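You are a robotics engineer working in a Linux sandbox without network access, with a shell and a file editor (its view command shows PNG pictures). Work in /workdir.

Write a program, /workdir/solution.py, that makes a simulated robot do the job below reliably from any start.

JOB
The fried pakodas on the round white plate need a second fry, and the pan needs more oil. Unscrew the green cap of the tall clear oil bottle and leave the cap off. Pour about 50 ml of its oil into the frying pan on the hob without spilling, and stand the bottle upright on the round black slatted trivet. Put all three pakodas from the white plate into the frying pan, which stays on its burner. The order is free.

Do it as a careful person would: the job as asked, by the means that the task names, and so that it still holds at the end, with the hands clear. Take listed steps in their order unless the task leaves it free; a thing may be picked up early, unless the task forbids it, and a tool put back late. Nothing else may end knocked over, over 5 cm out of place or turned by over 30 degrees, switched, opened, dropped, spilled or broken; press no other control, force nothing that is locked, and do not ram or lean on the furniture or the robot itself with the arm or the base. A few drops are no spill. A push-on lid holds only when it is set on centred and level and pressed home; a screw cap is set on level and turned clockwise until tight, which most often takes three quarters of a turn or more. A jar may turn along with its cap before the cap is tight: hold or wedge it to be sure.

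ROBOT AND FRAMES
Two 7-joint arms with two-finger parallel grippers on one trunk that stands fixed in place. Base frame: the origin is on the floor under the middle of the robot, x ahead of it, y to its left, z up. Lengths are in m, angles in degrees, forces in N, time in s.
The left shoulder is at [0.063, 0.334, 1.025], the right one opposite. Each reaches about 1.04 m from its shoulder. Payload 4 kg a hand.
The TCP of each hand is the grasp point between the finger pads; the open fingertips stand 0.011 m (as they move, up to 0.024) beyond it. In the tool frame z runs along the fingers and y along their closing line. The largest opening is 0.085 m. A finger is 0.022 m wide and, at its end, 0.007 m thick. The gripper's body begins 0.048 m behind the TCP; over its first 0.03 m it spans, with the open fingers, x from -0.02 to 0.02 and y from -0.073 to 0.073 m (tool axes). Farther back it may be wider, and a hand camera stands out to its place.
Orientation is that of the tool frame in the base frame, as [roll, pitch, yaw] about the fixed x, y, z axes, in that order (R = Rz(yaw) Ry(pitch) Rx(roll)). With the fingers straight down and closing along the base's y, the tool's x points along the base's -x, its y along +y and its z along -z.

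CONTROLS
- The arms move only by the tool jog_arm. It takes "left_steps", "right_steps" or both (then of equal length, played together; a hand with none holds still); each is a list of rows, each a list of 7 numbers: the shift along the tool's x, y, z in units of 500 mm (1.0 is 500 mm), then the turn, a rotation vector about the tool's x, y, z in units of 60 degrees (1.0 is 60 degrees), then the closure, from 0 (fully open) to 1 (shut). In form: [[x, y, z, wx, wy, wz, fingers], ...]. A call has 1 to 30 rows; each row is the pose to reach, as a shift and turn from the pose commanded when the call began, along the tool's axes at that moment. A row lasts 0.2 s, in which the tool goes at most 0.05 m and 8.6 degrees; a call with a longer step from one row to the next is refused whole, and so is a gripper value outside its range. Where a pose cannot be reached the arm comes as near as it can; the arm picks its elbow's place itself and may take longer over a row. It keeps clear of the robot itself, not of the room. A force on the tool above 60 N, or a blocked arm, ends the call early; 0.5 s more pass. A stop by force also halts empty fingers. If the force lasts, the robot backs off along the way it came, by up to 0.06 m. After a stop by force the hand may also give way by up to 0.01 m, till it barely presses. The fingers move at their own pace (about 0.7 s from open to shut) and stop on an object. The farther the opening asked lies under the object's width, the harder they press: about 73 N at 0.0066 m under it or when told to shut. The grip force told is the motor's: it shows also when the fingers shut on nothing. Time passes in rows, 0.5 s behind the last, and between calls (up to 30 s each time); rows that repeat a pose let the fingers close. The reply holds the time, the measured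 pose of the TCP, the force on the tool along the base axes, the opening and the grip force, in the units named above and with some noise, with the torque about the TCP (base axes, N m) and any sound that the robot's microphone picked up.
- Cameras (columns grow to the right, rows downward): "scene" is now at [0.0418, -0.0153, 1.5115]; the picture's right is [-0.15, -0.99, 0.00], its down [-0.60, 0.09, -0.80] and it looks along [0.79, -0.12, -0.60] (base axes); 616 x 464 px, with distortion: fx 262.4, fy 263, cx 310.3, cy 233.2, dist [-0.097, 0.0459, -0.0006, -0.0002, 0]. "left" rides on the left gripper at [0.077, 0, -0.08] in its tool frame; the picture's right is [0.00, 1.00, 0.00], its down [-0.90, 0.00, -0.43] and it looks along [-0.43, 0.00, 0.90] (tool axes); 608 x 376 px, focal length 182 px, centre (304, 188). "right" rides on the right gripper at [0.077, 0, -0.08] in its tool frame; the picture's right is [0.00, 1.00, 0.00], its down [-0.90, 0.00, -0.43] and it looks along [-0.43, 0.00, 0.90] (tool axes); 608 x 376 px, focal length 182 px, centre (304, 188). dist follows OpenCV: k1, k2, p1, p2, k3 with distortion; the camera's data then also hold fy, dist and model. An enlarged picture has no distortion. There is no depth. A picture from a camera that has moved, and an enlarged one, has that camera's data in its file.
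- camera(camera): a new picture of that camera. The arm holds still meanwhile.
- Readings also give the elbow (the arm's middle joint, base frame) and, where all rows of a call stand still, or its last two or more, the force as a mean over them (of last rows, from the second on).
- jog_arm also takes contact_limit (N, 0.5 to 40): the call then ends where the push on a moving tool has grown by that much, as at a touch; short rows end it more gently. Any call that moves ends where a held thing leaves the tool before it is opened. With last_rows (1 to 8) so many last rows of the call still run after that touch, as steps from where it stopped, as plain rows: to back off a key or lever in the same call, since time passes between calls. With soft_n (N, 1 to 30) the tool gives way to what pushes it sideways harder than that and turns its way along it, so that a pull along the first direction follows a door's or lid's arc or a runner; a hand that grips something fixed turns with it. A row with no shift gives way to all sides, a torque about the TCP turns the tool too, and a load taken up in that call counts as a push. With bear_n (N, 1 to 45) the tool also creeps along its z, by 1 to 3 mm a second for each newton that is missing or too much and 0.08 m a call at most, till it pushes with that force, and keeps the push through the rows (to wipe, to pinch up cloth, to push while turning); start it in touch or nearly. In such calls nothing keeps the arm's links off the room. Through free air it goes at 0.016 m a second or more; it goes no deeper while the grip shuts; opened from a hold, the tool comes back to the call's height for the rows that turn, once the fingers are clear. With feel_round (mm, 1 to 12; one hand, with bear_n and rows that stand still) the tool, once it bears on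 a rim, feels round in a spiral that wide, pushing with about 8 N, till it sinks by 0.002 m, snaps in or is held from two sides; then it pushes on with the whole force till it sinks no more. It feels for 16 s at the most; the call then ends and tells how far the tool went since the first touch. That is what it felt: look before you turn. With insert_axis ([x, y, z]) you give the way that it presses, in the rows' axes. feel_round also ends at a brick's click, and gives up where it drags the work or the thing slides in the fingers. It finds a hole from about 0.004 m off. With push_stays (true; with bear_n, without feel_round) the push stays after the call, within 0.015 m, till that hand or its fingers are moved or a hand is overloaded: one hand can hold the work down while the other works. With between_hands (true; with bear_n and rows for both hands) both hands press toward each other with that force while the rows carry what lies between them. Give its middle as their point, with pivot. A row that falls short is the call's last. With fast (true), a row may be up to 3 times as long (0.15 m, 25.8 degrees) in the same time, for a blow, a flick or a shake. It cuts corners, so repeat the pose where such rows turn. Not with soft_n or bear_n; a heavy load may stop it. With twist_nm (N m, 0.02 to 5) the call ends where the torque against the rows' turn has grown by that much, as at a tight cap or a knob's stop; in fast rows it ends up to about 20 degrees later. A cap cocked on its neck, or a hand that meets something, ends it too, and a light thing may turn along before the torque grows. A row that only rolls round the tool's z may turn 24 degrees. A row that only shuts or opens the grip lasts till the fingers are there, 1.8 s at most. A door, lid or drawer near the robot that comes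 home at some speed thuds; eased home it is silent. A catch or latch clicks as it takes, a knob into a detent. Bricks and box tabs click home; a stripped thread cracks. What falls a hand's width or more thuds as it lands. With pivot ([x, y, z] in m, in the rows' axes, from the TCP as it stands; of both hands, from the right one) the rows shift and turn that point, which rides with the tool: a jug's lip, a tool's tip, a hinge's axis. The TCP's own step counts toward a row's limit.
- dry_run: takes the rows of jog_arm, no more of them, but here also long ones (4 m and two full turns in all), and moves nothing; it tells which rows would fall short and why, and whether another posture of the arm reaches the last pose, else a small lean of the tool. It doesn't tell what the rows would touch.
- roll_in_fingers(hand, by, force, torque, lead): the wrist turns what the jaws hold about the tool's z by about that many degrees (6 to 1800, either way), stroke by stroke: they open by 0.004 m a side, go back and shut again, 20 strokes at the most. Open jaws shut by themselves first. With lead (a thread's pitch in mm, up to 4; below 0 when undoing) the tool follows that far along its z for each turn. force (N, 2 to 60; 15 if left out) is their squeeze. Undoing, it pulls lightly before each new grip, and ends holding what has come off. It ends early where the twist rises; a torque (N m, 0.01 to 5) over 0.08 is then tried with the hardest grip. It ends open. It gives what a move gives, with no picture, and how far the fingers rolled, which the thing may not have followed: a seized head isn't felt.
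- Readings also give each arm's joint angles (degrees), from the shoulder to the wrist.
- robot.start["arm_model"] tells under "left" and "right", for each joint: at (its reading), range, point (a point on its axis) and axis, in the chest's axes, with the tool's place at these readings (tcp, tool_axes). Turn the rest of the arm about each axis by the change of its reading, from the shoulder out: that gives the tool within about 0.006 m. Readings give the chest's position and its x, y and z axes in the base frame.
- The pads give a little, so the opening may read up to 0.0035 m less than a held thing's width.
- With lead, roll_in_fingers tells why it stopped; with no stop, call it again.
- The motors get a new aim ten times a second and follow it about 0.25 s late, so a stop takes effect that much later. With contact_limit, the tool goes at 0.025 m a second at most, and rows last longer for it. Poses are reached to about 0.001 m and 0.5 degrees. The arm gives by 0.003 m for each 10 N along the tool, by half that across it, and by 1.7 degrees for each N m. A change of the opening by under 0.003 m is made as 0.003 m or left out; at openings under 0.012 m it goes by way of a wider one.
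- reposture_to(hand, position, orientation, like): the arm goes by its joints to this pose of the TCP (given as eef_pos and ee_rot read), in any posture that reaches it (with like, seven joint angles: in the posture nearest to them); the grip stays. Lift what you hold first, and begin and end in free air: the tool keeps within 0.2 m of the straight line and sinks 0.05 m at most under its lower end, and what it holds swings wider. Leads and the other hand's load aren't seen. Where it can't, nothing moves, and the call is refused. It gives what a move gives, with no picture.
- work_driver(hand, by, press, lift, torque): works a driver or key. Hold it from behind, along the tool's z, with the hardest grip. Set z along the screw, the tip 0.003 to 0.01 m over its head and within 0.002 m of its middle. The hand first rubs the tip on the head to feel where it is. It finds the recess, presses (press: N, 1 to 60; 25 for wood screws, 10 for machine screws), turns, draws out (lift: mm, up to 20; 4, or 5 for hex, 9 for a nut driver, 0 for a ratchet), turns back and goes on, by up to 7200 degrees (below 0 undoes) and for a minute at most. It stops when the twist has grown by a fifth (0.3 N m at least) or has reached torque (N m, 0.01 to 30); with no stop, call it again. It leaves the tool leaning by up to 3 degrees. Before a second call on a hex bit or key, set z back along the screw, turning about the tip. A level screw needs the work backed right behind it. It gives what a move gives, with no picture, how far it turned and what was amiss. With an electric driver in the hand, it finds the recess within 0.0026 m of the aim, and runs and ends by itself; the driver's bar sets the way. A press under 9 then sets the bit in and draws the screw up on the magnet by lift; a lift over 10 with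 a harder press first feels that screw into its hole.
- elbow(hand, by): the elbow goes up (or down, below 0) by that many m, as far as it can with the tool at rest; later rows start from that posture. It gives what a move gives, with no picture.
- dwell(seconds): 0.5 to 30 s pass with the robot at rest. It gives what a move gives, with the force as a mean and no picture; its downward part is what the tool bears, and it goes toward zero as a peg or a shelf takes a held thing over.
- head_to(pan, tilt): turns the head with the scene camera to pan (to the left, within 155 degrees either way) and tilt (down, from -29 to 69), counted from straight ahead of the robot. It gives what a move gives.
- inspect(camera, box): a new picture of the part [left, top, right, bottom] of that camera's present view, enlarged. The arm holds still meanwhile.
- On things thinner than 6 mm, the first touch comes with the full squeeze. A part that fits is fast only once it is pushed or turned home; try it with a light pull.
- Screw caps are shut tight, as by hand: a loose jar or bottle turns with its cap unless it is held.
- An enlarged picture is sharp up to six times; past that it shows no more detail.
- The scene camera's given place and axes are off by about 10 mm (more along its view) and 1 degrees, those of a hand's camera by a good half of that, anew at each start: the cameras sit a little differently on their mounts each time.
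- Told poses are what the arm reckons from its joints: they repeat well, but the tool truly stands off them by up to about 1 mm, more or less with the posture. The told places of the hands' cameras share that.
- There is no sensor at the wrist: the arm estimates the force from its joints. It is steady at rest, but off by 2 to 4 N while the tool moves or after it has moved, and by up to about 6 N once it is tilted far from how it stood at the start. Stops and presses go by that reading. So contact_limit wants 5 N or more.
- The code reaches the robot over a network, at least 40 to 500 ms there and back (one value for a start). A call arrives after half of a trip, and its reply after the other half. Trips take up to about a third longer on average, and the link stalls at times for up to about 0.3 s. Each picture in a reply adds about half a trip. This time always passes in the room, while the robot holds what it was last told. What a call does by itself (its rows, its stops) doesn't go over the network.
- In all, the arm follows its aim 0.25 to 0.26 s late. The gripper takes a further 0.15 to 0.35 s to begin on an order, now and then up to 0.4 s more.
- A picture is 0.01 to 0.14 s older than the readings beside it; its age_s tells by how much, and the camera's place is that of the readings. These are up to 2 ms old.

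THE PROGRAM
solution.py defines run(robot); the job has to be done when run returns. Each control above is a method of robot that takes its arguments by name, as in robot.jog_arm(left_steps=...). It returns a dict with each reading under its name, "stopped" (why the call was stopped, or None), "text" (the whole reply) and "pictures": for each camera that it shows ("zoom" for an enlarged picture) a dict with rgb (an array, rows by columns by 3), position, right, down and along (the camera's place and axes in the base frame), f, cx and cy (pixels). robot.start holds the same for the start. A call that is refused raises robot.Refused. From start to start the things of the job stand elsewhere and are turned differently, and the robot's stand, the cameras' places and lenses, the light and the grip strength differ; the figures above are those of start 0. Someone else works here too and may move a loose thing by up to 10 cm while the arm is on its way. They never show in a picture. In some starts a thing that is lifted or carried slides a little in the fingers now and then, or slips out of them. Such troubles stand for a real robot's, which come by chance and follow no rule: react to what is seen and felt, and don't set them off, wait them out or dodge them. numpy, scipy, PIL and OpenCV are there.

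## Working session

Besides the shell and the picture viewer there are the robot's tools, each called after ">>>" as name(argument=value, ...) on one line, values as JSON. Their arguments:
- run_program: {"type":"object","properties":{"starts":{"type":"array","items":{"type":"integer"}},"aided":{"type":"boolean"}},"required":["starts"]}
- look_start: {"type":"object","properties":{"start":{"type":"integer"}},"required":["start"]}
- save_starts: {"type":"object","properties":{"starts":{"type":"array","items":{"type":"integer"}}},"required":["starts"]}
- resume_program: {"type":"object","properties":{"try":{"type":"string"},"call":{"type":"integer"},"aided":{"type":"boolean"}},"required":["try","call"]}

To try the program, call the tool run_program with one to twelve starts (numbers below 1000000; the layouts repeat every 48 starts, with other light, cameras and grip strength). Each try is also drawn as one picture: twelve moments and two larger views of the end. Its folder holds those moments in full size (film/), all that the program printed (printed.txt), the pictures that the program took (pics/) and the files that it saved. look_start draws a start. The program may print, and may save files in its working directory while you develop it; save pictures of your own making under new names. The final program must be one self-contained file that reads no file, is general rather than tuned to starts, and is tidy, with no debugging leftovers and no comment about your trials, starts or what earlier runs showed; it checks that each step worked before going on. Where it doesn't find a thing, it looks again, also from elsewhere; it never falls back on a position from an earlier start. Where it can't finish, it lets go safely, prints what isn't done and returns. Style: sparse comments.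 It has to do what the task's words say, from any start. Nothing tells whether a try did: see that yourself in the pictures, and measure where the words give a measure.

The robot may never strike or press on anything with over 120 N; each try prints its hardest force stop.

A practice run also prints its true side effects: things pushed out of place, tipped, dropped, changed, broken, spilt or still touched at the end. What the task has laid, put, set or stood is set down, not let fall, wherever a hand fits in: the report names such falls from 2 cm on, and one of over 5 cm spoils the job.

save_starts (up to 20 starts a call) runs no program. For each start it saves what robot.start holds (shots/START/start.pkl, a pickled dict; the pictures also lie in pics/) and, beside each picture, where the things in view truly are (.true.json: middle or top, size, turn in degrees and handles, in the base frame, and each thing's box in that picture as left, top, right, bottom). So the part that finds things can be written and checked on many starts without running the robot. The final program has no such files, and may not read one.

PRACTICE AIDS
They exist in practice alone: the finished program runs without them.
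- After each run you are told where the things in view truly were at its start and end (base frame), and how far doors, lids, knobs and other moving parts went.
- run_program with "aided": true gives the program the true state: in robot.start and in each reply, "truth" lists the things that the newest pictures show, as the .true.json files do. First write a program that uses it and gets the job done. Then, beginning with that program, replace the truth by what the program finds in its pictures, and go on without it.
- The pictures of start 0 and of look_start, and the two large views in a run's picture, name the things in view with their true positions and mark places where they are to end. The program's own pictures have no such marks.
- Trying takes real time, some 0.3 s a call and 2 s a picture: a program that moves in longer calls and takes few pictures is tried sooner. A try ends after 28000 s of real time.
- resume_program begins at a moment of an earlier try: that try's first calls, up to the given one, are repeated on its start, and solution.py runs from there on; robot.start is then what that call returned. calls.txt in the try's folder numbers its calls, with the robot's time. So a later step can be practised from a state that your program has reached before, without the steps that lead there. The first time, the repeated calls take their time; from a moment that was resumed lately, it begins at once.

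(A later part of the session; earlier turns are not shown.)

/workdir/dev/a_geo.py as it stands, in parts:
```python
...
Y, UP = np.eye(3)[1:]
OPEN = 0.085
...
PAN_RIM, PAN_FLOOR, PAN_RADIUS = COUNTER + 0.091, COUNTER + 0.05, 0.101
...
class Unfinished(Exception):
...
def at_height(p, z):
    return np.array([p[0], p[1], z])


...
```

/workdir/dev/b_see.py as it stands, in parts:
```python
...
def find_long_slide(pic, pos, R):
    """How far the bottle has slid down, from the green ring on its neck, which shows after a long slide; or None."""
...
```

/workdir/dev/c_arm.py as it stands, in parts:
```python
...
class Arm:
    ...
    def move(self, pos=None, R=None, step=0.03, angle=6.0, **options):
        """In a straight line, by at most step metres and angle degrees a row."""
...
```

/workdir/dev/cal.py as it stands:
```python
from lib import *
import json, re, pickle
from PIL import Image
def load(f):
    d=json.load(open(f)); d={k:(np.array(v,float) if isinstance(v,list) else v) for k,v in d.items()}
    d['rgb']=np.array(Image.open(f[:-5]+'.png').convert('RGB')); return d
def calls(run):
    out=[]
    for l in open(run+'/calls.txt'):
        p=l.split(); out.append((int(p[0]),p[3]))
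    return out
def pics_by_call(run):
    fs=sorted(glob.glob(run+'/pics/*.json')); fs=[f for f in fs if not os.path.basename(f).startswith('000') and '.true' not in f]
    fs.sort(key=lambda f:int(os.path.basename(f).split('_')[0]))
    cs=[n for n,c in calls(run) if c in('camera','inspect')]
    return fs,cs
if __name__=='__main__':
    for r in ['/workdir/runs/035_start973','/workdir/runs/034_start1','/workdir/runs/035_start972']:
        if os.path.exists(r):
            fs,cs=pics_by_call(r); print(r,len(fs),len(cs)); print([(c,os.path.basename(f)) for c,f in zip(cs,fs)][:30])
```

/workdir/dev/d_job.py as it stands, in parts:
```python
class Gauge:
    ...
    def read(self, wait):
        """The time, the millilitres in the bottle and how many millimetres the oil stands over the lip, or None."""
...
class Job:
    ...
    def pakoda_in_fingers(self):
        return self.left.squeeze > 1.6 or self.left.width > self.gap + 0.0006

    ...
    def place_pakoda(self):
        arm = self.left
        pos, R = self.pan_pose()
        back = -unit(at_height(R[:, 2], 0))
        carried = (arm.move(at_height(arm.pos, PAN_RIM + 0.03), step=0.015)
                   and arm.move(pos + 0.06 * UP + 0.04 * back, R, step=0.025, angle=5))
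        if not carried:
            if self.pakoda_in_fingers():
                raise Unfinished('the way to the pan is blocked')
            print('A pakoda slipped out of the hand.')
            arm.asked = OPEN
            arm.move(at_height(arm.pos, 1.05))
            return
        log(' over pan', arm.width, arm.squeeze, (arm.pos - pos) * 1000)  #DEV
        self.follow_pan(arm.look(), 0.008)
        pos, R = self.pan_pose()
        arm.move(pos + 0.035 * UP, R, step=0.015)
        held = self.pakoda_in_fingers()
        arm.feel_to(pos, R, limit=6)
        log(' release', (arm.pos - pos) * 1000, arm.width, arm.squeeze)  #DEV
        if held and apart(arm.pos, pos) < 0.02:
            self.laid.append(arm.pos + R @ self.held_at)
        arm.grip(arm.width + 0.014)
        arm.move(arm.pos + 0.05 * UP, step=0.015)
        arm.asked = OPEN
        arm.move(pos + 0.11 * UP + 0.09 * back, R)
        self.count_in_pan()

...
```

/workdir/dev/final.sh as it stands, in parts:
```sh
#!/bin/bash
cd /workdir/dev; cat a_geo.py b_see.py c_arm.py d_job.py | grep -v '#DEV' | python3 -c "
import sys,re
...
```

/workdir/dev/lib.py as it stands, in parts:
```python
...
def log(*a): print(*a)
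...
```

```bash
cd /workdir/dev; diff old/037/solution.py ../solution.py
```

```text
21a22
> RING_MIDDLE, RING_RADIUS = 0.2545, 0.0176
347c348,353
< def find_green(pic, top, bottom, area):
---
> def green_patches(pic):
>     green = greenness(cv2.GaussianBlur(pic['rgb'].astype(np.float32), (0, 0), 0.8)) > 0.1
>     return [outline for outline, _ in blobs(morph(green, cv2.MORPH_CLOSE, 5))]
> 
> 
> def find_green(pic, top, bottom, area, tolerance):
352,354c358,359
<     green = greenness(cv2.GaussianBlur(pic['rgb'].astype(np.float32), (0, 0), 0.8)) > 0.1
<     best, found = 0.5, None
<     for outline, _ in blobs(morph(green, cv2.MORPH_CLOSE, 5)):
---
>     best, found = tolerance, None
>     for outline in green_patches(pic):
369c374,378
<     return find_green(pic, COUNTER + CAP_TOP, COUNTER + CAP_TOP - 0.025, area)
---
>     return find_green(pic, COUNTER + CAP_TOP, COUNTER + CAP_TOP - 0.025, area, 0.5)
> 
> 
> def find_loose_cap(pic):
>     return find_green(pic, COUNTER + CAP_HEIGHT, COUNTER, WORKTOP, 0.9)
422c431
<         spans = [(0.03, 0.002, 0.001), (0.009, 0.003, 0.02), (24, 3, 0.02)]
---
>         spans = [(0.04, 0.002, 0.001), (0.009, 0.003, 0.02), (24, 3, 0.02)]
425c434,445
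<     return seat(x) if seen > 0.3 else None
---
>     return seat(x) if seen > 0.23 else None
> 
> 
> def find_long_slide(pic, pos, R):
>     """How far the bottle has slid down, from the green ring on its neck, which shows after a long slide; or None."""
>     for outline in green_patches(pic):
>         ray = rays(pic, middle(outline)[0])
>         depth = 2 * RING_RADIUS * pic['f'] / np.ptp(outline[:, 0])
>         x, y, z = R.T @ (pic['position'] + ray * depth / (ray @ pic['along']) - pos)
>         if 0.05 < x < 0.12 and abs(y) < 0.012 and abs(z) < 0.02:
>             return RING_MIDDLE - BODY_GRIP - x
>     return None
584c604
<     def set_down(self, z):
---
>     def set_down(self, z, slack=0.012):
588c608
<             if self.move(at_height(self.pos, z - 0.012), step=0.002, contact_limit=7):
---
>             if self.move(at_height(self.pos, z - slack), step=0.002, contact_limit=7):
614c634,635
<         self.move(self.pos, self.axes @ turn(UP, -sense * np.clip(self.reading('joint angles')[6], -170, 170)), angle=8.4)
---
>         roll = -sense * np.clip(self.reading('joint angles')[6], -170, 170)
>         return self.move(self.pos, self.axes @ turn(UP, roll), angle=8.4)
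684a706,709
> # How far the bottle may slide in the fingers before it is gripped anew, and how far it has slid when
> # neither its label's edge nor its neck is in view (m)
> MOST_SLIDE, UNSEEN_SLIDE = 0.024, 0.045
> 
697c722
<         self.pan = self.plate = self.trivet = self.cap = None
---
>         self.pan = self.plate = self.trivet = self.cap = self.taken_from = None
878,879c903,911
<         arm.move(at_height(arm.pos, PAN_RIM + 0.03), step=0.015)
<         arm.move(pos + 0.06 * UP + 0.04 * back, R, step=0.025, angle=5)
---
>         carried = (arm.move(at_height(arm.pos, PAN_RIM + 0.03), step=0.015)
>                    and arm.move(pos + 0.06 * UP + 0.04 * back, R, step=0.025, angle=5))
>         if not carried:
>             if self.pakoda_in_fingers():
>                 raise Unfinished('the way to the pan is blocked')
>             print('A pakoda slipped out of the hand.')
>             arm.asked = OPEN
>             arm.move(at_height(arm.pos, 1.05))
>             return
926a959,964
>     def side_axes(self, foot, pitch=0):
>         yaw = self.side_yaw(foot)
>         if yaw is None:
>             raise Unfinished('the left hand cannot reach the place of the bottle')
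>         return tool_axes(yaw, pitch)
> 
1001,1004c1039,1040
<         yaw = self.side_yaw(foot)
<         if yaw is None:
<             raise Unfinished('the left hand cannot reach the bottle')
<         R = tool_axes(yaw, 0)
---
>         R = self.side_axes(foot)
>         yaw = bearing(R[:, 2])
1011c1047
<                 return self.grip_body(foot, R)
---
>                 return self.grip_body(foot)
1015,1016c1051,1052
<     def grip_body(self, foot, R):
<         arm = self.left
---
>     def grip_body(self, foot):
>         arm, R = self.left, self.side_axes(foot)
1029c1065
<         self.bottle_held = True
---
>         self.bottle_held, self.taken_from = True, foot
1045c1081,1083
<         if seat is not None:
---
>         if seat is None:
>             self.slip[0] = -(find_long_slide(pic, arm.pos, arm.axes) or max(-self.slip[0], UNSEEN_SLIDE))
>         else:
1048a1087,1089
>     def well_seated(self):
>         return abs(self.slip[0]) < MOST_SLIDE and abs(self.slip[3]) < 8
> 
1050a1092,1106
>     def lift_cap(self, start):
>         """False if the cap is still on the neck, or has dropped back onto it."""
>         arm = self.right
>         arm.asked = 0
>         lifted = arm.feel_to(start + 0.04 * UP, limit=12)
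>         if self.cap_in_fingers():
>             return lifted
>         arm.grip(OPEN)
>         arm.feel_to(start)
>         arm.grip(0)
>         if self.cap_in_fingers():
>             return False
>         arm.grip(OPEN)
>         return arm.feel_to(start + 0.04 * UP)
> 
1054c1110
<         for _ in range(3):
---
>         for _ in range(4):
1056c1112
<             if 'come off' in reply['text']:
---
>             if 'come off' in reply['text'] and self.lift_cap(start):
1058,1059c1114
<         arm.asked = 0
<         if not arm.feel_to(start + 0.04 * UP, limit=12) or not self.cap_in_fingers():
---
>         else:
1061d1115
<         arm.unwind()
1063c1117,1119
<         arm.move(aside, tool_axes(arm.yaw_to(aside), 70))
---
>         aside[0] = max(aside[0], self.pan[0] - BURNER_SETBACK + 0.09)
>         if not any(arm.unwind() and arm.move(aside, tool_axes(arm.yaw_to(aside), 70)) for _ in range(3)):
>             raise Unfinished('the right hand did not get clear of the bottle')
1077,1081c1133,1136
<         arm.move(down + 0.2 * UP, R)
<         arm.move(down + 0.03 * UP, R)
<         if not self.cap_in_fingers():
<             raise Unfinished('it has slipped out of the hand')
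<         if np.linalg.norm(arm.pos - down) > 0.04 or not arm.set_down(down[2]):
---
>         for height in (0.2, 0.03):
>             if self.cap_in_fingers():
>                 arm.move(down + height * UP, R)
>         if self.cap_in_fingers() and (np.linalg.norm(arm.pos - down) > 0.04 or not arm.set_down(down[2])):
1083c1138,1140
<         arm.grip(0.06)
---
>         held = self.cap_in_fingers()
>         if held:
>             arm.grip(0.06)
1086a1144,1146
>         if not held:
>             self.cap = self.search('dropped cap', find_loose_cap, [self.watch(down, 60)])
>             print('The cap slipped out of the hand and lies on the worktop.')
1107c1167
<         return at_height(target, (floor - rim[:, 2]).max() + np.interp(tilt, [0, 60], [0.055, 0.025])) - lip, R
---
>         return at_height(target, (floor - rim[:, 2]).max() + np.interp(tilt, [0, 60], [0.09, 0.025])) - lip, R
1115a1176,1185
>     def lift_clear(self):
>         """Straight up till the bottle's foot clears the pan."""
>         z = self.pour_pose(0)[0][2]
>         if self.left.pos[2] < z - 0.01:
>             self.left.move(at_height(self.left.pos, z), step=0.015)
> 
>     def over_pan(self):
>         self.lift_clear()
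>         self.left.move(*self.pour_pose(0), step=0.02, angle=3)
> 
1117,1119c1187,1189
<         arm = self.left
<         for _ in range(3):
<             foot, R = held_bottle(arm.pos, arm.axes, self.slip)
---
>         """A bottle that slides down as it is lifted is stood back and gripped anew."""
>         arm, foot = self.left, self.taken_from
>         for _ in range(4):
1121,1128c1191,1216
<                 break
<             arm.grip(OPEN)
<             self.bottle_held = False
<             self.grip_body(foot, R)
<         pos, R = self.pour_pose(0)
<         arm.move(at_height(arm.pos, pos[2]), step=0.015)
<         self.sight_bottle()
<         arm.move(*self.pour_pose(0), step=0.02, angle=3)
---
>                 self.lift_clear()
>             if arm.squeeze > HOLD:
>                 self.sight_bottle()
>                 if self.well_seated():
>                     return self.over_pan()
>                 self.hover(foot)
>                 self.stand(foot)
>             self.release_bottle(foot)
>             self.grip_body(foot)
>         raise Unfinished('the bottle keeps sliding in the fingers')
> 
>     def tip_over_pan(self):
>         """Tip the bottle nearly level over the pan; returns a picture. One that has slid is gripped anew on the trivet."""
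>         for _ in range(3):
>             self.follow_pan(self.watch(self.pan, 45), 0.02)
>             self.sight_bottle()
>             if self.well_seated():
>                 self.over_pan()
>                 self.tilt_to(76)
>                 pic = self.sight_bottle()
>                 if self.well_seated():
>                     return pic
>                 self.tilt_to(0, 6)
>             self.grip_body(self.stand_on_trivet())
>             self.carry_to_pan()
>         raise Unfinished('the bottle keeps sliding in the fingers')
1132,1134d1219
<         self.follow_pan(self.watch(self.pan, 45), 0.02)
<         self.sight_bottle()
<         arm.move(*self.pour_pose(0), step=0.02, angle=3)
1136,1137c1221
<             self.tilt_to(76)
<             pic = self.sight_bottle()
---
>             pic = self.tip_over_pan()
1153c1237,1238
<             self.tilt_to(0, 6)
---
>             if self.tilt > 0:
>                 self.tilt_to(0, 6)
1194c1279,1280
<             if left < 1.6 * rate + 1:
---
>             stalled = len(history) > 5 and rate < min(0.9, left / 20)
>             if left < (3.5 if stalled else 1.6 * rate + 1):
1196c1282
<             if len(history) > 5 and rate < min(0.9, left / 20):
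---
>             if stalled:
1204c1290,1291
<         arm, eye = self.left, self.right
---
>         """Returns where the bottle stands."""
>         eye = self.right
1211,1213c1298,1301
<                 return self.stand(foot)
<             arm.move(at_height(arm.pos, self.pour_pose(0)[0][2]), step=0.015)
<             arm.move(*self.pour_pose(0), step=0.02, angle=3)
---
>                 self.stand(foot)
>                 self.release_bottle(foot)
>                 return foot
>             self.over_pan()
1223a1312
>         self.release_bottle(spot)
1227,1230c1316
<         yaw = self.side_yaw(foot)
<         if yaw is None:
<             raise Unfinished('the place is out of reach')
<         R = tool_axes(yaw, np.clip(self.slip[3], -8, 25))
---
>         R = self.side_axes(foot, np.clip(self.slip[3], -8, 25))
1237c1323,1325
<         arm.move(at_height(pos, max(arm.pos[2], pos[2] + 0.04)), R, step=0.02, angle=3)
---
>         if apart(arm.pos, pos) > 0.03:
>             self.lift_clear()
>             arm.move(at_height(pos, arm.pos[2]), R, step=0.02, angle=3)
1246c1334
<         if not arm.set_down(pos[2]):
---
>         if not arm.set_down(pos[2], 0.012 + abs(self.slip[0])):
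1247a1336,1338
> 
>     def release_bottle(self, foot):
>         arm = self.left
1250c1341
<         back = -unit(at_height(R[:, 2], 0))
---
>         back = -unit(at_height(arm.axes[:, 2], 0))
1252c1343
<         arm.move(pos + 0.15 * back + 0.05 * UP, R)
---
>         arm.move(foot + (BODY_GRIP + 0.05) * UP + 0.15 * back)
```

```bash
cd /workdir/dev; python3 - <<'E'
s=open('d_job.py').read()
a=s.index("        carried = (arm.move("); b=s.index("        log(' over pan'")
s=s[:a]+'''        over = pos + 0.06 * UP + 0.04 * back
        for _ in range(3):
            if arm.move(at_height(arm.pos, PAN_RIM + 0.03), step=0.015) and arm.move(over, R, step=0.025, angle=5):
                break
            if not self.pakoda_in_fingers():
                print('A pakoda slipped out of the hand.')
                arm.asked = OPEN
                arm.move(at_height(arm.pos, 1.05))
                return
        else:
            raise Unfinished('the way to the pan is blocked')
'''+s[b:]
open('d_job.py','w').write(s)
E
./final.sh; python3 lint.py ../solution.py; grep -n "DEV\|log(\|truth\|open(" ../solution.py; awk 'length>124' ../solution.py; timeout 100 python3 mock.py 3 43 2>&1 | cut -c1-200
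cat > s5.py <<'E'
from cal import *
import pickle
v=pickle.load(open('/tmp/held.pkl','rb'))
print([find_long_slide(p,pos,R) for c,p,pos,R in v['037_start966']])
print(sum(find_long_slide(p,pos,R) is not None for k in v if k!='037_start966' for c,p,pos,R in v[k]))
E
python3 s5.py; mkdir -p old/040; cp a_geo.py b_see.py c_arm.py d_job.py ../solution.py old/040/
```

```text
left 967     def fit_to_open(self, p):
left 1020             if arm.axes[2, 2] < -0.999 and self.fit_to_open(self.cap):
285:        g = cv2.GaussianBlur(np.log(plan.grey + 20), (0, 0), 1)
320:    g = np.log(plan.grey + 15)
335:    g = np.log(plan.grey + 15)
368:        if abs(np.log(size / expected_size)) < best:
369:            best, found = abs(np.log(size / expected_size)), guess
456:    red = np.log(rgb[..., 0] + 20)
967:    def fit_to_open(self, p):
1020:            if arm.axes[2, 2] < -0.999 and self.fit_to_open(self.cap):
3 t 496 after pour 115 calls 360 pics 131 V0 405 poured 53.0 inpan 3 off 0.001  
43 t 524 after pour 76 calls 275 pics 94 V0 451 poured 52.5 inpan 3 off 0.001  
Poured about 54 ml of oil.
Poured about 54 ml of oil.
[None, np.float64(0.07007373182063512), np.float64(0.06975324916326917), np.float64(0.06920644506761073), np.float64(0.06962851731963768), np.float64(0.06875475554284072)]
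0
```

>>> run_program(starts=[961,963,965,975,978,984,986,990,993,996,1000,1003])

```text
start 961: the program ran to its end; ended at 534 s after 341 calls; force stops 0; side effects: none; picture: runs/040_start961/film.png
truly, at the start (base frame, m): sunflower oil bottle middle [0.449, -0.299, 1.006], turned 147.0 degrees; frying pan middle [0.804, -0.126, 0.948], turned -114.0 degrees; trivet top [0.471, -0.018, 0.888], turned -108.0 degrees; pakoda middle [0.485, 0.27, 0.889], turned -90.0 degrees; pakoda middle [0.485, 0.19, 0.888], turned -90.0 degrees; pakoda middle [0.55, 0.23, 0.889], turned -90.0 degrees; lid middle [0.449, -0.299, 1.137], turned 147.0 degrees; trivet middle [0.471, -0.018, 0.879], turned -108.0 degrees; side plate middle [0.51, 0.23, 0.88], turned -90.0 degrees
truly, at the end (base frame, m): sunflower oil bottle middle [0.473, -0.016, 1.024], turned 106.0 degrees; frying pan middle [0.804, -0.126, 0.948], turned -114.0 degrees; trivet top [0.471, -0.018, 0.888], turned -108.0 degrees; pakoda middle [0.807, -0.033, 0.933], turned -22.0 degrees; pakoda middle [0.868, -0.033, 0.932], turned -14.0 degrees; side plate middle [0.51, 0.23, 0.88], turned -90.0 degrees; trivet middle [0.471, -0.018, 0.879], turned -108.0 degrees; lid middle [0.45, -0.3, 0.879], turned -38.0 degrees; back left knob middle [0.688, -0.428, 0.904], turned to 0.0 degrees (shut 0.0, open 160.0); front left knob middle [0.688, -0.35, 0.904], turned to 160.0 degrees (shut 0.0, open 160.0); middle knob middle [0.688, -0.506, 0.904], turned to 0.0 degrees (shut 0.0, open 160.0)
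truly, parts that move: back left knob turns from 0 (shut) to 160 (open) degrees: 0 at the start, 0 to 0 on the way, 0 at the end; front left knob turns from 0 (shut) to 160 (open) degrees: 160 at the start, 160 to 160 on the way, 160 at the end; middle knob turns from 0 (shut) to 160 (open) degrees: 0 at the start, 0 to 0 on the way, 0 at the end; back right knob turns from 0 (shut) to 160 (open) degrees: 0 at the start, 0 to 0 on the way, 0 at the end; top drawer slides from 0 (shut) to 475 (open) mm: 0 at the start, 0 to 0 on the way, 0 at the end; left hob cupboard door turns from 0 (shut) to 108 (open) degrees: 0 at the start, 0 to 0 on the way, 0 at the end; front right knob turns from 0 (shut) to 160 (open) degrees: 0 at the start, 0 to 0 on the way, 0 at the end
Poured about 52 ml of oil.

start 963: the program ran to its end; ended at 753 s after 395 calls; force stops 0; side effects: none; picture: runs/040_start963/film.png
truly, at the start (base frame, m): sunflower oil bottle middle [0.415, -0.327, 1.006], turned -111.0 degrees; frying pan middle [0.804, -0.126, 0.948], turned -114.0 degrees; trivet top [0.547, -0.062, 0.888], turned -119.0 degrees; pakoda middle [0.485, 0.27, 0.889], turned -90.0 degrees; pakoda middle [0.485, 0.19, 0.888], turned -90.0 degrees; pakoda middle [0.55, 0.23, 0.889], turned -90.0 degrees; lid middle [0.415, -0.327, 1.137], turned -111.0 degrees; side plate middle [0.51, 0.23, 0.88], turned -90.0 degrees
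truly, at the end (base frame, m): sunflower oil bottle middle [0.547, -0.06, 1.024], turned -70.0 degrees; frying pan middle [0.804, -0.126, 0.948], turned -114.0 degrees; pakoda middle [0.807, -0.034, 0.933], turned -20.0 degrees; pakoda middle [0.865, -0.03, 0.932], turned -19.0 degrees; pakoda middle [0.845, -0.087, 0.932], turned -60.0 degrees; trivet middle [0.547, -0.062, 0.879], turned -119.0 degrees; side plate middle [0.51, 0.23, 0.88], turned -90.0 degrees; lid middle [0.415, -0.328, 0.879], turned 70.0 degrees; large burner cap middle [0.826, -0.037, 0.905], turned -90.0 degrees; large burner crown middle [0.826, -0.037, 0.895], turned -90.0 degrees; back left knob middle [0.688, -0.428, 0.904], turned to 0.0 degrees (shut 0.0, open 160.0); front left knob middle [0.688, -0.35, 0.904], turned to 160.0 degrees (shut 0.0, open 160.0); middle knob middle [0.688, -0.506, 0.904], turned to 0.0 degrees (shut 0.0, open 160.0)
truly, parts that move: back left knob turns from 0 (shut) to 160 (open) degrees: 0 at the start, 0 to 0 on the way, 0 at the end; front left knob turns from 0 (shut) to 160 (open) degrees: 160 at the start, 160 to 160 on the way, 160 at the end; middle knob turns from 0 (shut) to 160 (open) degrees: 0 at the start, 0 to 0 on the way, 0 at the end; back right knob turns from 0 (shut) to 160 (open) degrees: 0 at the start, 0 to 0 on the way, 0 at the end; top drawer slides from 0 (shut) to 475 (open) mm: 0 at the start, 0 to 0 on the way, 0 at the end; left hob cupboard door turns from 0 (shut) to 108 (open) degrees: 0 at the start, 0 to 0 on the way, 0 at the end; front right knob turns from 0 (shut) to 160 (open) degrees: 0 at the start, 0 to 0 on the way, 0 at the end
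Poured about 53 ml of oil.

start 965: the program ran to its end; ended at 622 s after 428 calls; force stops 0; side effects: none; picture: runs/040_start965/film.png
truly, at the start (base frame, m): sunflower oil bottle middle [0.549, -0.44, 1.006], turned 31.0 degrees; frying pan middle [0.804, -0.176, 0.948], turned -114.0 degrees; trivet top [0.514, -0.198, 0.888], turned 71.0 degrees; pakoda middle [0.485, 0.22, 0.889], turned -90.0 degrees; pakoda middle [0.485, 0.14, 0.888], turned -90.0 degrees; pakoda middle [0.55, 0.18, 0.889], turned -90.0 degrees; lid middle [0.549, -0.44, 1.137], turned 31.0 degrees; side plate middle [0.51, 0.18, 0.88], turned -90.0 degrees
truly, at the end (base frame, m): sunflower oil bottle middle [0.512, -0.198, 1.024], turned 18.0 degrees; frying pan middle [0.804, -0.176, 0.948], turned -114.0 degrees; pakoda middle [0.808, -0.08, 0.933], turned -23.0 degrees; pakoda middle [0.871, -0.082, 0.932], turned -16.0 degrees; pakoda middle [0.846, -0.135, 0.932], turned -28.0 degrees; trivet middle [0.514, -0.198, 0.879], turned 71.0 degrees; side plate middle [0.509, 0.18, 0.88], turned -89.0 degrees; lid middle [0.502, -0.431, 0.879], turned -148.0 degrees; large burner cap middle [0.826, -0.087, 0.905], turned -90.0 degrees; large burner crown middle [0.826, -0.087, 0.895], turned -90.0 degrees; back left knob middle [0.688, -0.478, 0.904], turned to 0.0 degrees (shut 0.0, open 160.0); front left knob middle [0.688, -0.4, 0.904], turned to 160.0 degrees (shut 0.0, open 160.0); middle knob middle [0.688, -0.556, 0.904], turned to 0.0 degrees (shut 0.0, open 160.0)
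truly, parts that move: front left knob turns from 0 (shut) to 160 (open) degrees: 160 at the start, 160 to 160 on the way, 160 at the end; back left knob turns from 0 (shut) to 160 (open) degrees: 0 at the start, 0 to 0 on the way, 0 at the end; middle knob turns from 0 (shut) to 160 (open) degrees: 0 at the start, 0 to 0 on the way, 0 at the end; top drawer slides from 0 (shut) to 475 (open) mm: 0 at the start, 0 to 0 on the way, 0 at the end; left hob cupboard door turns from 0 (shut) to 108 (open) degrees: 0 at the start, 0 to 0 on the way, 0 at the end; back right knob turns from 0 (shut) to 160 (open) degrees: 0 at the start, 0 to 0 on the way, 0 at the end; front right knob turns from 0 (shut) to 160 (open) degrees: 0 at the start, 0 to 0 on the way, 0 at the end
Poured about 48 ml of oil.

start 975: the program ran to its end; ended at 513 s after 349 calls; force stops 0; side effects: none; picture: runs/040_start975/film.png
truly, at the start (base frame, m): sunflower oil bottle middle [0.435, -0.448, 1.006], turned -157.0 degrees; frying pan middle [0.754, -0.126, 0.948], turned -114.0 degrees; trivet top [0.438, -0.259, 0.888], turned -110.0 degrees; pakoda middle [0.435, 0.27, 0.889], turned -90.0 degrees; pakoda middle [0.435, 0.19, 0.888], turned -90.0 degrees; pakoda middle [0.5, 0.23, 0.889], turned -90.0 degrees; lid middle [0.435, -0.448, 1.137], turned -157.0 degrees; trivet middle [0.438, -0.259, 0.879], turned -110.0 degrees; side plate middle [0.46, 0.23, 0.88], turned -90.0 degrees
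truly, at the end (base frame, m): sunflower oil bottle middle [0.439, -0.259, 1.024], turned -157.0 degrees; frying pan middle [0.754, -0.126, 0.948], turned -114.0 degrees; pakoda middle [0.759, -0.031, 0.933], turned -20.0 degrees; pakoda middle [0.82, -0.03, 0.932], turned -19.0 degrees; pakoda middle [0.793, -0.084, 0.932], turned -37.0 degrees; trivet middle [0.438, -0.259, 0.879], turned -110.0 degrees; lid middle [0.436, -0.448, 0.879], turned 27.0 degrees; front left knob middle [0.638, -0.35, 0.904], turned to 160.0 degrees (shut 0.0, open 160.0); side plate middle [0.459, 0.23, 0.88], turned -89.0 degrees; middle knob middle [0.638, -0.506, 0.904], turned to 0.0 degrees (shut 0.0, open 160.0); back right knob middle [0.638, -0.584, 0.904], turned to 0.0 degrees (shut 0.0, open 160.0); back left knob middle [0.638, -0.428, 0.904], turned to 0.0 degrees (shut 0.0, open 160.0); large burner crown middle [0.776, -0.037, 0.895], turned -90.0 degrees; front right knob middle [0.638, -0.662, 0.904], turned to 0.0 degrees (shut 0.0, open 160.0)
truly, parts that move: back left knob turns from 0 (shut) to 160 (open) degrees: 0 at the start, 0 to 0 on the way, 0 at the end; front left knob turns from 0 (shut) to 160 (open) degrees: 160 at the start, 160 to 160 on the way, 160 at the end; middle knob turns from 0 (shut) to 160 (open) degrees: 0 at the start, 0 to 0 on the way, 0 at the end; back right knob turns from 0 (shut) to 160 (open) degrees: 0 at the start, 0 to 0 on the way, 0 at the end; top drawer slides from 0 (shut) to 475 (open) mm: 0 at the start, 0 to 0 on the way, 0 at the end; left hob cupboard door turns from 0 (shut) to 108 (open) degrees: 0 at the start, 0 to 0 on the way, 0 at the end; front right knob turns from 0 (shut) to 160 (open) degrees: 0 at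 the start, 0 to 0 on the way, 0 at the end
Poured about 54 ml of oil.

start 978: the program ran to its end; ended at 597 s after 397 calls; force stops 0; side effects: none; picture: runs/040_start978/film.png
truly, at the start (base frame, m): sunflower oil bottle middle [0.525, -0.524, 1.006], turned 152.0 degrees; frying pan middle [0.804, -0.176, 0.948], turned -114.0 degrees; trivet top [0.511, -0.071, 0.888], turned 34.0 degrees; pakoda middle [0.485, 0.22, 0.889], turned -90.0 degrees; pakoda middle [0.485, 0.14, 0.888], turned -90.0 degrees; pakoda middle [0.55, 0.18, 0.889], turned -90.0 degrees; lid middle [0.525, -0.524, 1.137], turned 152.0 degrees; trivet middle [0.511, -0.071, 0.879], turned 34.0 degrees; side plate middle [0.51, 0.18, 0.88], turned -90.0 degrees
truly, at the end (base frame, m): sunflower oil bottle middle [0.511, -0.071, 1.024], turned 106.0 degrees; frying pan middle [0.804, -0.176, 0.948], turned -114.0 degrees; pakoda middle [0.81, -0.081, 0.933], turned -20.0 degrees; pakoda middle [0.872, -0.084, 0.932], turned -16.0 degrees; pakoda middle [0.846, -0.135, 0.932], turned -27.0 degrees; side plate middle [0.51, 0.18, 0.88], turned -90.0 degrees; trivet middle [0.511, -0.071, 0.879], turned 34.0 degrees; lid middle [0.389, -0.359, 0.879], turned 75.0 degrees; large burner cap middle [0.826, -0.087, 0.905], turned -90.0 degrees; large burner crown middle [0.826, -0.087, 0.895], turned -90.0 degrees; front left knob middle [0.688, -0.4, 0.904], turned to 160.0 degrees (shut 0.0, open 160.0); back left knob middle [0.688, -0.478, 0.904], turned to 0.0 degrees (shut 0.0, open 160.0); middle knob middle [0.688, -0.556, 0.904], turned to 0.0 degrees (shut 0.0, open 160.0); batter bowl middle [0.78, 0.355, 0.911], turned -90.0 degrees
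truly, parts that move: front left knob turns from 0 (shut) to 160 (open) degrees: 160 at the start, 160 to 160 on the way, 160 at the end; back left knob turns from 0 (shut) to 160 (open) degrees: 0 at the start, 0 to 0 on the way, 0 at the end; middle knob turns from 0 (shut) to 160 (open) degrees: 0 at the start, 0 to 0 on the way, 0 at the end; top drawer slides from 0 (shut) to 475 (open) mm: 0 at the start, 0 to 0 on the way, 0 at the end; left hob cupboard door turns from 0 (shut) to 108 (open) degrees: 0 at the start, 0 to 0 on the way, 0 at the end; back right knob turns from 0 (shut) to 160 (open) degrees: 0 at the start, 0 to 0 on the way, 0 at the end; front right knob turns from 0 (shut) to 160 (open) degrees: 0 at the start, 0 to 0 on the way, 0 at the end
The cap slipped out of the hand and lies on the worktop.
Poured about 61 ml of oil.

start 984: the program ran to its end; ended at 754 s after 448 calls; force stops 0; side effects: none; picture: runs/040_start984/film.png
truly, at the start (base frame, m): sunflower oil bottle middle [0.456, -0.384, 1.006], turned 51.0 degrees; frying pan middle [0.854, -0.126, 0.948], turned -114.0 degrees; trivet top [0.6, -0.029, 0.888], turned 37.0 degrees; pakoda middle [0.535, 0.27, 0.889], turned -90.0 degrees; pakoda middle [0.535, 0.19, 0.888], turned -90.0 degrees; pakoda middle [0.6, 0.23, 0.889], turned -90.0 degrees; lid middle [0.456, -0.384, 1.137], turned 51.0 degrees; side plate middle [0.56, 0.23, 0.88], turned -90.0 degrees
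truly, at the end (base frame, m): sunflower oil bottle middle [0.597, -0.032, 1.024], turned 22.0 degrees; frying pan middle [0.854, -0.126, 0.948], turned -114.0 degrees; trivet top [0.6, -0.029, 0.888], turned 37.0 degrees; pakoda middle [0.856, -0.034, 0.933], turned -17.0 degrees; pakoda middle [0.916, -0.031, 0.932], turned -15.0 degrees; side plate middle [0.558, 0.228, 0.88], turned -91.0 degrees; trivet middle [0.6, -0.029, 0.879], turned 37.0 degrees; lid middle [0.457, -0.384, 0.879], turned -130.0 degrees; large burner cap middle [0.876, -0.037, 0.905], turned -90.0 degrees; large burner crown middle [0.876, -0.037, 0.895], turned -90.0 degrees; batter bowl middle [0.83, 0.405, 0.911], turned -90.0 degrees
truly, parts that move: front left knob turns from 0 (shut) to 160 (open) degrees: 160 at the start, 160 to 160 on the way, 160 at the end; back left knob turns from 0 (shut) to 160 (open) degrees: 0 at the start, 0 to 0 on the way, 0 at the end; middle knob turns from 0 (shut) to 160 (open) degrees: 0 at the start, 0 to 0 on the way, 0 at the end; back right knob turns from 0 (shut) to 160 (open) degrees: 0 at the start, 0 to 0 on the way, 0 at the end; top drawer slides from 0 (shut) to 475 (open) mm: 0 at the start, 0 to 0 on the way, 0 at the end; left hob cupboard door turns from 0 (shut) to 108 (open) degrees: 0 at the start, 0 to 0 on the way, 0 at the end; front right knob turns from 0 (shut) to 160 (open) degrees: 0 at the start, 0 to 0 on the way, 0 at the end
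Poured about 51 ml of oil.

start 986: the program ran to its end; ended at 539 s after 371 calls; force stops 0; side effects: none; picture: runs/040_start986/film.png
truly, at the start (base frame, m): sunflower oil bottle middle [0.595, -0.348, 1.006], turned 41.0 degrees; frying pan middle [0.854, -0.126, 0.948], turned -114.0 degrees; trivet top [0.512, -0.132, 0.888], turned 161.0 degrees; pakoda middle [0.535, 0.27, 0.889], turned -90.0 degrees; pakoda middle [0.535, 0.19, 0.888], turned -90.0 degrees; pakoda middle [0.6, 0.23, 0.889], turned -90.0 degrees; lid middle [0.595, -0.348, 1.137], turned 41.0 degrees; trivet middle [0.512, -0.132, 0.879], turned 161.0 degrees; side plate middle [0.56, 0.23, 0.88], turned -90.0 degrees
truly, at the end (base frame, m): sunflower oil bottle middle [0.513, -0.132, 1.024], turned 23.0 degrees; frying pan middle [0.854, -0.126, 0.948], turned -114.0 degrees; pakoda middle [0.858, -0.035, 0.933], turned -19.0 degrees; pakoda middle [0.892, -0.085, 0.932], turned -6.0 degrees; pakoda middle [0.927, -0.037, 0.932], turned -58.0 degrees; trivet middle [0.512, -0.132, 0.879], turned 161.0 degrees; side plate middle [0.559, 0.229, 0.88], turned -91.0 degrees; lid middle [0.51, -0.349, 0.879], turned -138.0 degrees; large burner cap middle [0.876, -0.037, 0.905], turned -90.0 degrees; large burner crown middle [0.876, -0.037, 0.895], turned -90.0 degrees
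truly, parts that move: front left knob turns from 0 (shut) to 160 (open) degrees: 160 at the start, 160 to 160 on the way, 160 at the end; back left knob turns from 0 (shut) to 160 (open) degrees: 0 at the start, 0 to 0 on the way, 0 at the end; middle knob turns from 0 (shut) to 160 (open) degrees: 0 at the start, 0 to 0 on the way, 0 at the end; back right knob turns from 0 (shut) to 160 (open) degrees: 0 at the start, 0 to 0 on the way, 0 at the end; top drawer slides from 0 (shut) to 475 (open) mm: 0 at the start, 0 to 0 on the way, 0 at the end; left hob cupboard door turns from 0 (shut) to 108 (open) degrees: 0 at the start, 0 to 0 on the way, 0 at the end; front right knob turns from 0 (shut) to 160 (open) degrees: 0 at the start, 0 to 0 on the way, 0 at the end
Poured about 51 ml of oil.

start 990: the program ran to its end; ended at 539 s after 346 calls; force stops 0; side effects: none; picture: runs/040_start990/film.png
truly, at the start (base frame, m): sunflower oil bottle middle [0.574, -0.466, 1.006], turned -38.0 degrees; frying pan middle [0.854, -0.126, 0.948], turned -114.0 degrees; trivet top [0.528, -0.073, 0.888], turned -82.0 degrees; pakoda middle [0.535, 0.27, 0.889], turned -90.0 degrees; pakoda middle [0.535, 0.19, 0.888], turned -90.0 degrees; pakoda middle [0.6, 0.23, 0.889], turned -90.0 degrees; trivet middle [0.528, -0.073, 0.879], turned -82.0 degrees; side plate middle [0.56, 0.23, 0.88], turned -90.0 degrees
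truly, at the end (base frame, m): sunflower oil bottle middle [0.526, -0.072, 1.024], turned -68.0 degrees; frying pan middle [0.854, -0.126, 0.948], turned -114.0 degrees; pakoda middle [0.864, -0.035, 0.933], turned -17.0 degrees; pakoda middle [0.919, -0.031, 0.932], turned -15.0 degrees; pakoda middle [0.906, -0.086, 0.932], turned -22.0 degrees; trivet middle [0.528, -0.073, 0.879], turned -82.0 degrees; side plate middle [0.56, 0.23, 0.88], turned -90.0 degrees; lid middle [0.5, -0.462, 0.879], turned 138.0 degrees; large burner cap middle [0.876, -0.037, 0.905], turned -90.0 degrees; large burner crown middle [0.876, -0.037, 0.895], turned -90.0 degrees
truly, parts that move: front left knob turns from 0 (shut) to 160 (open) degrees: 160 at the start, 160 to 160 on the way, 160 at the end; back left knob turns from 0 (shut) to 160 (open) degrees: 0 at the start, 0 to 0 on the way, 0 at the end; middle knob turns from 0 (shut) to 160 (open) degrees: 0 at the start, 0 to 0 on the way, 0 at the end; back right knob turns from 0 (shut) to 160 (open) degrees: 0 at the start, 0 to 0 on the way, 0 at the end; top drawer slides from 0 (shut) to 475 (open) mm: 0 at the start, 0 to 0 on the way, 0 at the end; left hob cupboard door turns from 0 (shut) to 108 (open) degrees: 0 at the start, 0 to 0 on the way, 0 at the end; front right knob turns from 0 (shut) to 160 (open) degrees: 0 at the start, 0 to 0 on the way, 0 at the end
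Poured about 50 ml of oil.

start 993: the program ran to its end; ended at 551 s after 353 calls; force stops 0; side effects: none; picture: runs/040_start993/film.png
truly, at the start (base frame, m): sunflower oil bottle middle [0.355, -0.407, 1.006], turned 57.0 degrees; frying pan middle [0.754, -0.076, 0.948], turned -114.0 degrees; trivet top [0.476, -0.221, 0.888], turned 21.0 degrees; pakoda middle [0.435, 0.32, 0.889], turned -90.0 degrees; pakoda middle [0.435, 0.24, 0.888], turned -90.0 degrees; pakoda middle [0.5, 0.28, 0.889], turned -90.0 degrees; lid middle [0.355, -0.407, 1.137], turned 57.0 degrees; trivet middle [0.476, -0.221, 0.879], turned 21.0 degrees; side plate middle [0.46, 0.28, 0.88], turned -90.0 degrees
truly, at the end (base frame, m): sunflower oil bottle middle [0.477, -0.221, 1.024], turned 111.0 degrees; frying pan middle [0.754, -0.076, 0.948], turned -114.0 degrees; pakoda middle [0.755, 0.018, 0.933], turned -20.0 degrees; pakoda middle [0.79, -0.035, 0.932], turned -17.0 degrees; trivet middle [0.476, -0.221, 0.879], turned 21.0 degrees; front left knob middle [0.638, -0.3, 0.904], turned to 160.0 degrees (shut 0.0, open 160.0); lid middle [0.356, -0.408, 0.879], turned -122.0 degrees; back left knob middle [0.638, -0.378, 0.904], turned to 0.0 degrees (shut 0.0, open 160.0); large burner crown middle [0.776, 0.013, 0.895], turned -90.0 degrees; side plate middle [0.459, 0.279, 0.88], turned -90.0 degrees; middle knob middle [0.638, -0.456, 0.904], turned to 0.0 degrees (shut 0.0, open 160.0); back right knob middle [0.638, -0.534, 0.904], turned to 0.0 degrees (shut 0.0, open 160.0); front right knob middle [0.638, -0.612, 0.904], turned to 0.0 degrees (shut 0.0, open 160.0)
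truly, parts that move: middle knob turns from 0 (shut) to 160 (open) degrees: 0 at the start, 0 to 0 on the way, 0 at the end; back left knob turns from 0 (shut) to 160 (open) degrees: 0 at the start, 0 to 0 on the way, 0 at the end; back right knob turns from 0 (shut) to 160 (open) degrees: 0 at the start, 0 to 0 on the way, 0 at the end; front left knob turns from 0 (shut) to 160 (open) degrees: 160 at the start, 160 to 160 on the way, 160 at the end; front right knob turns from 0 (shut) to 160 (open) degrees: 0 at the start, 0 to 0 on the way, 0 at the end; top drawer slides from 0 (shut) to 475 (open) mm: 0 at the start, 0 to 0 on the way, 0 at the end; left hob cupboard door turns from 0 (shut) to 108 (open) degrees: 0 at the start, 0 to 0 on the way, 0 at the end
Poured about 49 ml of oil.

start 996: the program ran to its end; ended at 567 s after 384 calls; force stops 0; side effects: none; picture: runs/040_start996/film.png
truly, at the start (base frame, m): sunflower oil bottle middle [0.564, -0.453, 1.006], turned -72.0 degrees; frying pan middle [0.854, -0.176, 0.948], turned -114.0 degrees; trivet top [0.581, -0.123, 0.888], turned -113.0 degrees; pakoda middle [0.535, 0.22, 0.889], turned -90.0 degrees; pakoda middle [0.535, 0.14, 0.888], turned -90.0 degrees; pakoda middle [0.6, 0.18, 0.889], turned -90.0 degrees; lid middle [0.564, -0.453, 1.137], turned -72.0 degrees; side plate middle [0.56, 0.18, 0.88], turned -90.0 degrees
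truly, at the end (base frame, m): sunflower oil bottle middle [0.582, -0.12, 1.024], turned -72.0 degrees; frying pan middle [0.854, -0.176, 0.948], turned -114.0 degrees; pakoda middle [0.858, -0.083, 0.933], turned -22.0 degrees; pakoda middle [0.92, -0.082, 0.932], turned -11.0 degrees; pakoda middle [0.899, -0.137, 0.932], turned -28.0 degrees; trivet middle [0.581, -0.123, 0.879], turned -113.0 degrees; side plate middle [0.56, 0.18, 0.88], turned -90.0 degrees; lid middle [0.5, -0.431, 0.879], turned 108.0 degrees; large burner cap middle [0.876, -0.087, 0.905], turned -90.0 degrees; large burner crown middle [0.876, -0.087, 0.895], turned -90.0 degrees
truly, parts that move: front left knob turns from 0 (shut) to 160 (open) degrees: 160 at the start, 160 to 160 on the way, 160 at the end; back left knob turns from 0 (shut) to 160 (open) degrees: 0 at the start, 0 to 0 on the way, 0 at the end; middle knob turns from 0 (shut) to 160 (open) degrees: 0 at the start, 0 to 0 on the way, 0 at the end; top drawer slides from 0 (shut) to 475 (open) mm: 0 at the start, 0 to 0 on the way, 0 at the end; left hob cupboard door turns from 0 (shut) to 108 (open) degrees: 0 at the start, 0 to 0 on the way, 0 at the end; back right knob turns from 0 (shut) to 160 (open) degrees: 0 at the start, 0 to 0 on the way, 0 at the end; front right knob turns from 0 (shut) to 160 (open) degrees: 0 at the start, 0 to 0 on the way, 0 at the end
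Poured about 54 ml of oil.

start 1000: the program ran to its end; ended at 556 s after 345 calls; force stops 0; side effects: none; picture: runs/040_start1000/film.png
truly, at the start (base frame, m): sunflower oil bottle middle [0.488, -0.265, 1.006], turned 63.0 degrees; frying pan middle [0.804, -0.076, 0.948], turned -114.0 degrees; trivet top [0.447, 0.03, 0.888], turned -94.0 degrees; pakoda middle [0.485, 0.32, 0.889], turned -90.0 degrees; pakoda middle [0.485, 0.24, 0.888], turned -90.0 degrees; pakoda middle [0.55, 0.28, 0.889], turned -90.0 degrees; lid middle [0.488, -0.265, 1.137], turned 63.0 degrees; trivet middle [0.447, 0.03, 0.879], turned -94.0 degrees; side plate middle [0.51, 0.28, 0.88], turned -90.0 degrees
truly, at the end (base frame, m): sunflower oil bottle middle [0.446, 0.029, 1.024], turned 11.0 degrees; frying pan middle [0.804, -0.076, 0.948], turned -114.0 degrees; trivet top [0.447, 0.03, 0.888], turned -94.0 degrees; pakoda middle [0.809, 0.015, 0.933], turned -19.0 degrees; pakoda middle [0.868, 0.022, 0.932], turned -15.0 degrees; pakoda middle [0.85, -0.037, 0.932], turned -26.0 degrees; side plate middle [0.51, 0.28, 0.88], turned -90.0 degrees; trivet middle [0.447, 0.03, 0.879], turned -94.0 degrees; lid middle [0.487, -0.266, 0.879], turned -118.0 degrees; middle knob middle [0.688, -0.456, 0.904], turned to 0.0 degrees (shut 0.0, open 160.0); back left knob middle [0.688, -0.378, 0.904], turned to 0.0 degrees (shut 0.0, open 160.0); back right knob middle [0.688, -0.534, 0.904], turned to 0.0 degrees (shut 0.0, open 160.0); front left knob middle [0.688, -0.3, 0.904], turned to 160.0 degrees (shut 0.0, open 160.0)
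truly, parts that move: middle knob turns from 0 (shut) to 160 (open) degrees: 0 at the start, 0 to 0 on the way, 0 at the end; back left knob turns from 0 (shut) to 160 (open) degrees: 0 at the start, 0 to 0 on the way, 0 at the end; back right knob turns from 0 (shut) to 160 (open) degrees: 0 at the start, 0 to 0 on the way, 0 at the end; front left knob turns from 0 (shut) to 160 (open) degrees: 160 at the start, 160 to 160 on the way, 160 at the end; front right knob turns from 0 (shut) to 160 (open) degrees: 0 at the start, 0 to 0 on the way, 0 at the end; top drawer slides from 0 (shut) to 475 (open) mm: 0 at the start, 0 to 0 on the way, 0 at the end; left hob cupboard door turns from 0 (shut) to 108 (open) degrees: 0 at the start, 0 to 0 on the way, 0 at the end
Poured about 47 ml of oil.

start 1003: the program ran to its end; ended at 555 s after 371 calls; force stops 0; side effects: none; picture: runs/040_start1003/film.png
truly, at the start (base frame, m): sunflower oil bottle middle [0.507, -0.346, 1.006], turned 48.0 degrees; frying pan middle [0.854, -0.076, 0.948], turned -114.0 degrees; trivet top [0.54, -0.05, 0.888], turned 175.0 degrees; pakoda middle [0.535, 0.32, 0.889], turned -90.0 degrees; pakoda middle [0.535, 0.24, 0.888], turned -90.0 degrees; pakoda middle [0.6, 0.28, 0.889], turned -90.0 degrees; lid middle [0.507, -0.346, 1.137], turned 48.0 degrees
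truly, at the end (base frame, m): sunflower oil bottle middle [0.542, -0.044, 1.024], turned 25.0 degrees; frying pan middle [0.854, -0.076, 0.948], turned -114.0 degrees; trivet top [0.54, -0.05, 0.888], turned 175.0 degrees; pakoda middle [0.858, 0.014, 0.933], turned -16.0 degrees; pakoda middle [0.915, 0.022, 0.932], turned -12.0 degrees; pakoda middle [0.897, -0.035, 0.932], turned -30.0 degrees; trivet middle [0.54, -0.05, 0.879], turned 175.0 degrees; side plate middle [0.56, 0.28, 0.88], turned -90.0 degrees; lid middle [0.508, -0.345, 0.879], turned -132.0 degrees; large burner cap middle [0.876, 0.013, 0.905], turned -90.0 degrees; large burner crown middle [0.876, 0.013, 0.895], turned -90.0 degrees
truly, parts that move: front left knob turns from 0 (shut) to 160 (open) degrees: 160 at the start, 160 to 160 on the way, 160 at the end; back left knob turns from 0 (shut) to 160 (open) degrees: 0 at the start, 0 to 0 on the way, 0 at the end; middle knob turns from 0 (shut) to 160 (open) degrees: 0 at the start, 0 to 0 on the way, 0 at the end; back right knob turns from 0 (shut) to 160 (open) degrees: 0 at the start, 0 to 0 on the way, 0 at the end; top drawer slides from 0 (shut) to 475 (open) mm: 0 at the start, 0 to 0 on the way, 0 at the end; left hob cupboard door turns from 0 (shut) to 108 (open) degrees: 0 at the start, 0 to 0 on the way, 0 at the end; front right knob turns from 0 (shut) to 160 (open) degrees: 0 at the start, 0 to 0 on the way, 0 at the end
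Poured about 48 ml of oil.
```

```bash
cd /workdir/dev; cat pans.py; python3 pans.py 040
```

```text
from cal import *
import sys
ims=[]
for r in sorted(glob.glob('/workdir/runs/%s_*'%sys.argv[1])):
    fs,cs=pics_by_call(r)
    z=[f for f in fs if 'zoom' in f]
    # last zoom taken before the right hand's second series of pictures
    k=[i for i,f in enumerate(fs) if 'right' in f and i>7][0]
    f=[f for f in fs[:k] if 'zoom' in f][-1]
    im=load(f)['rgb'].copy(); cv2.putText(im,r.split('start')[1],(10,40),0,1.3,(255,255,0),3); ims.append(im)
sheet(ims,4,'/tmp/m2.png',0.5)
```

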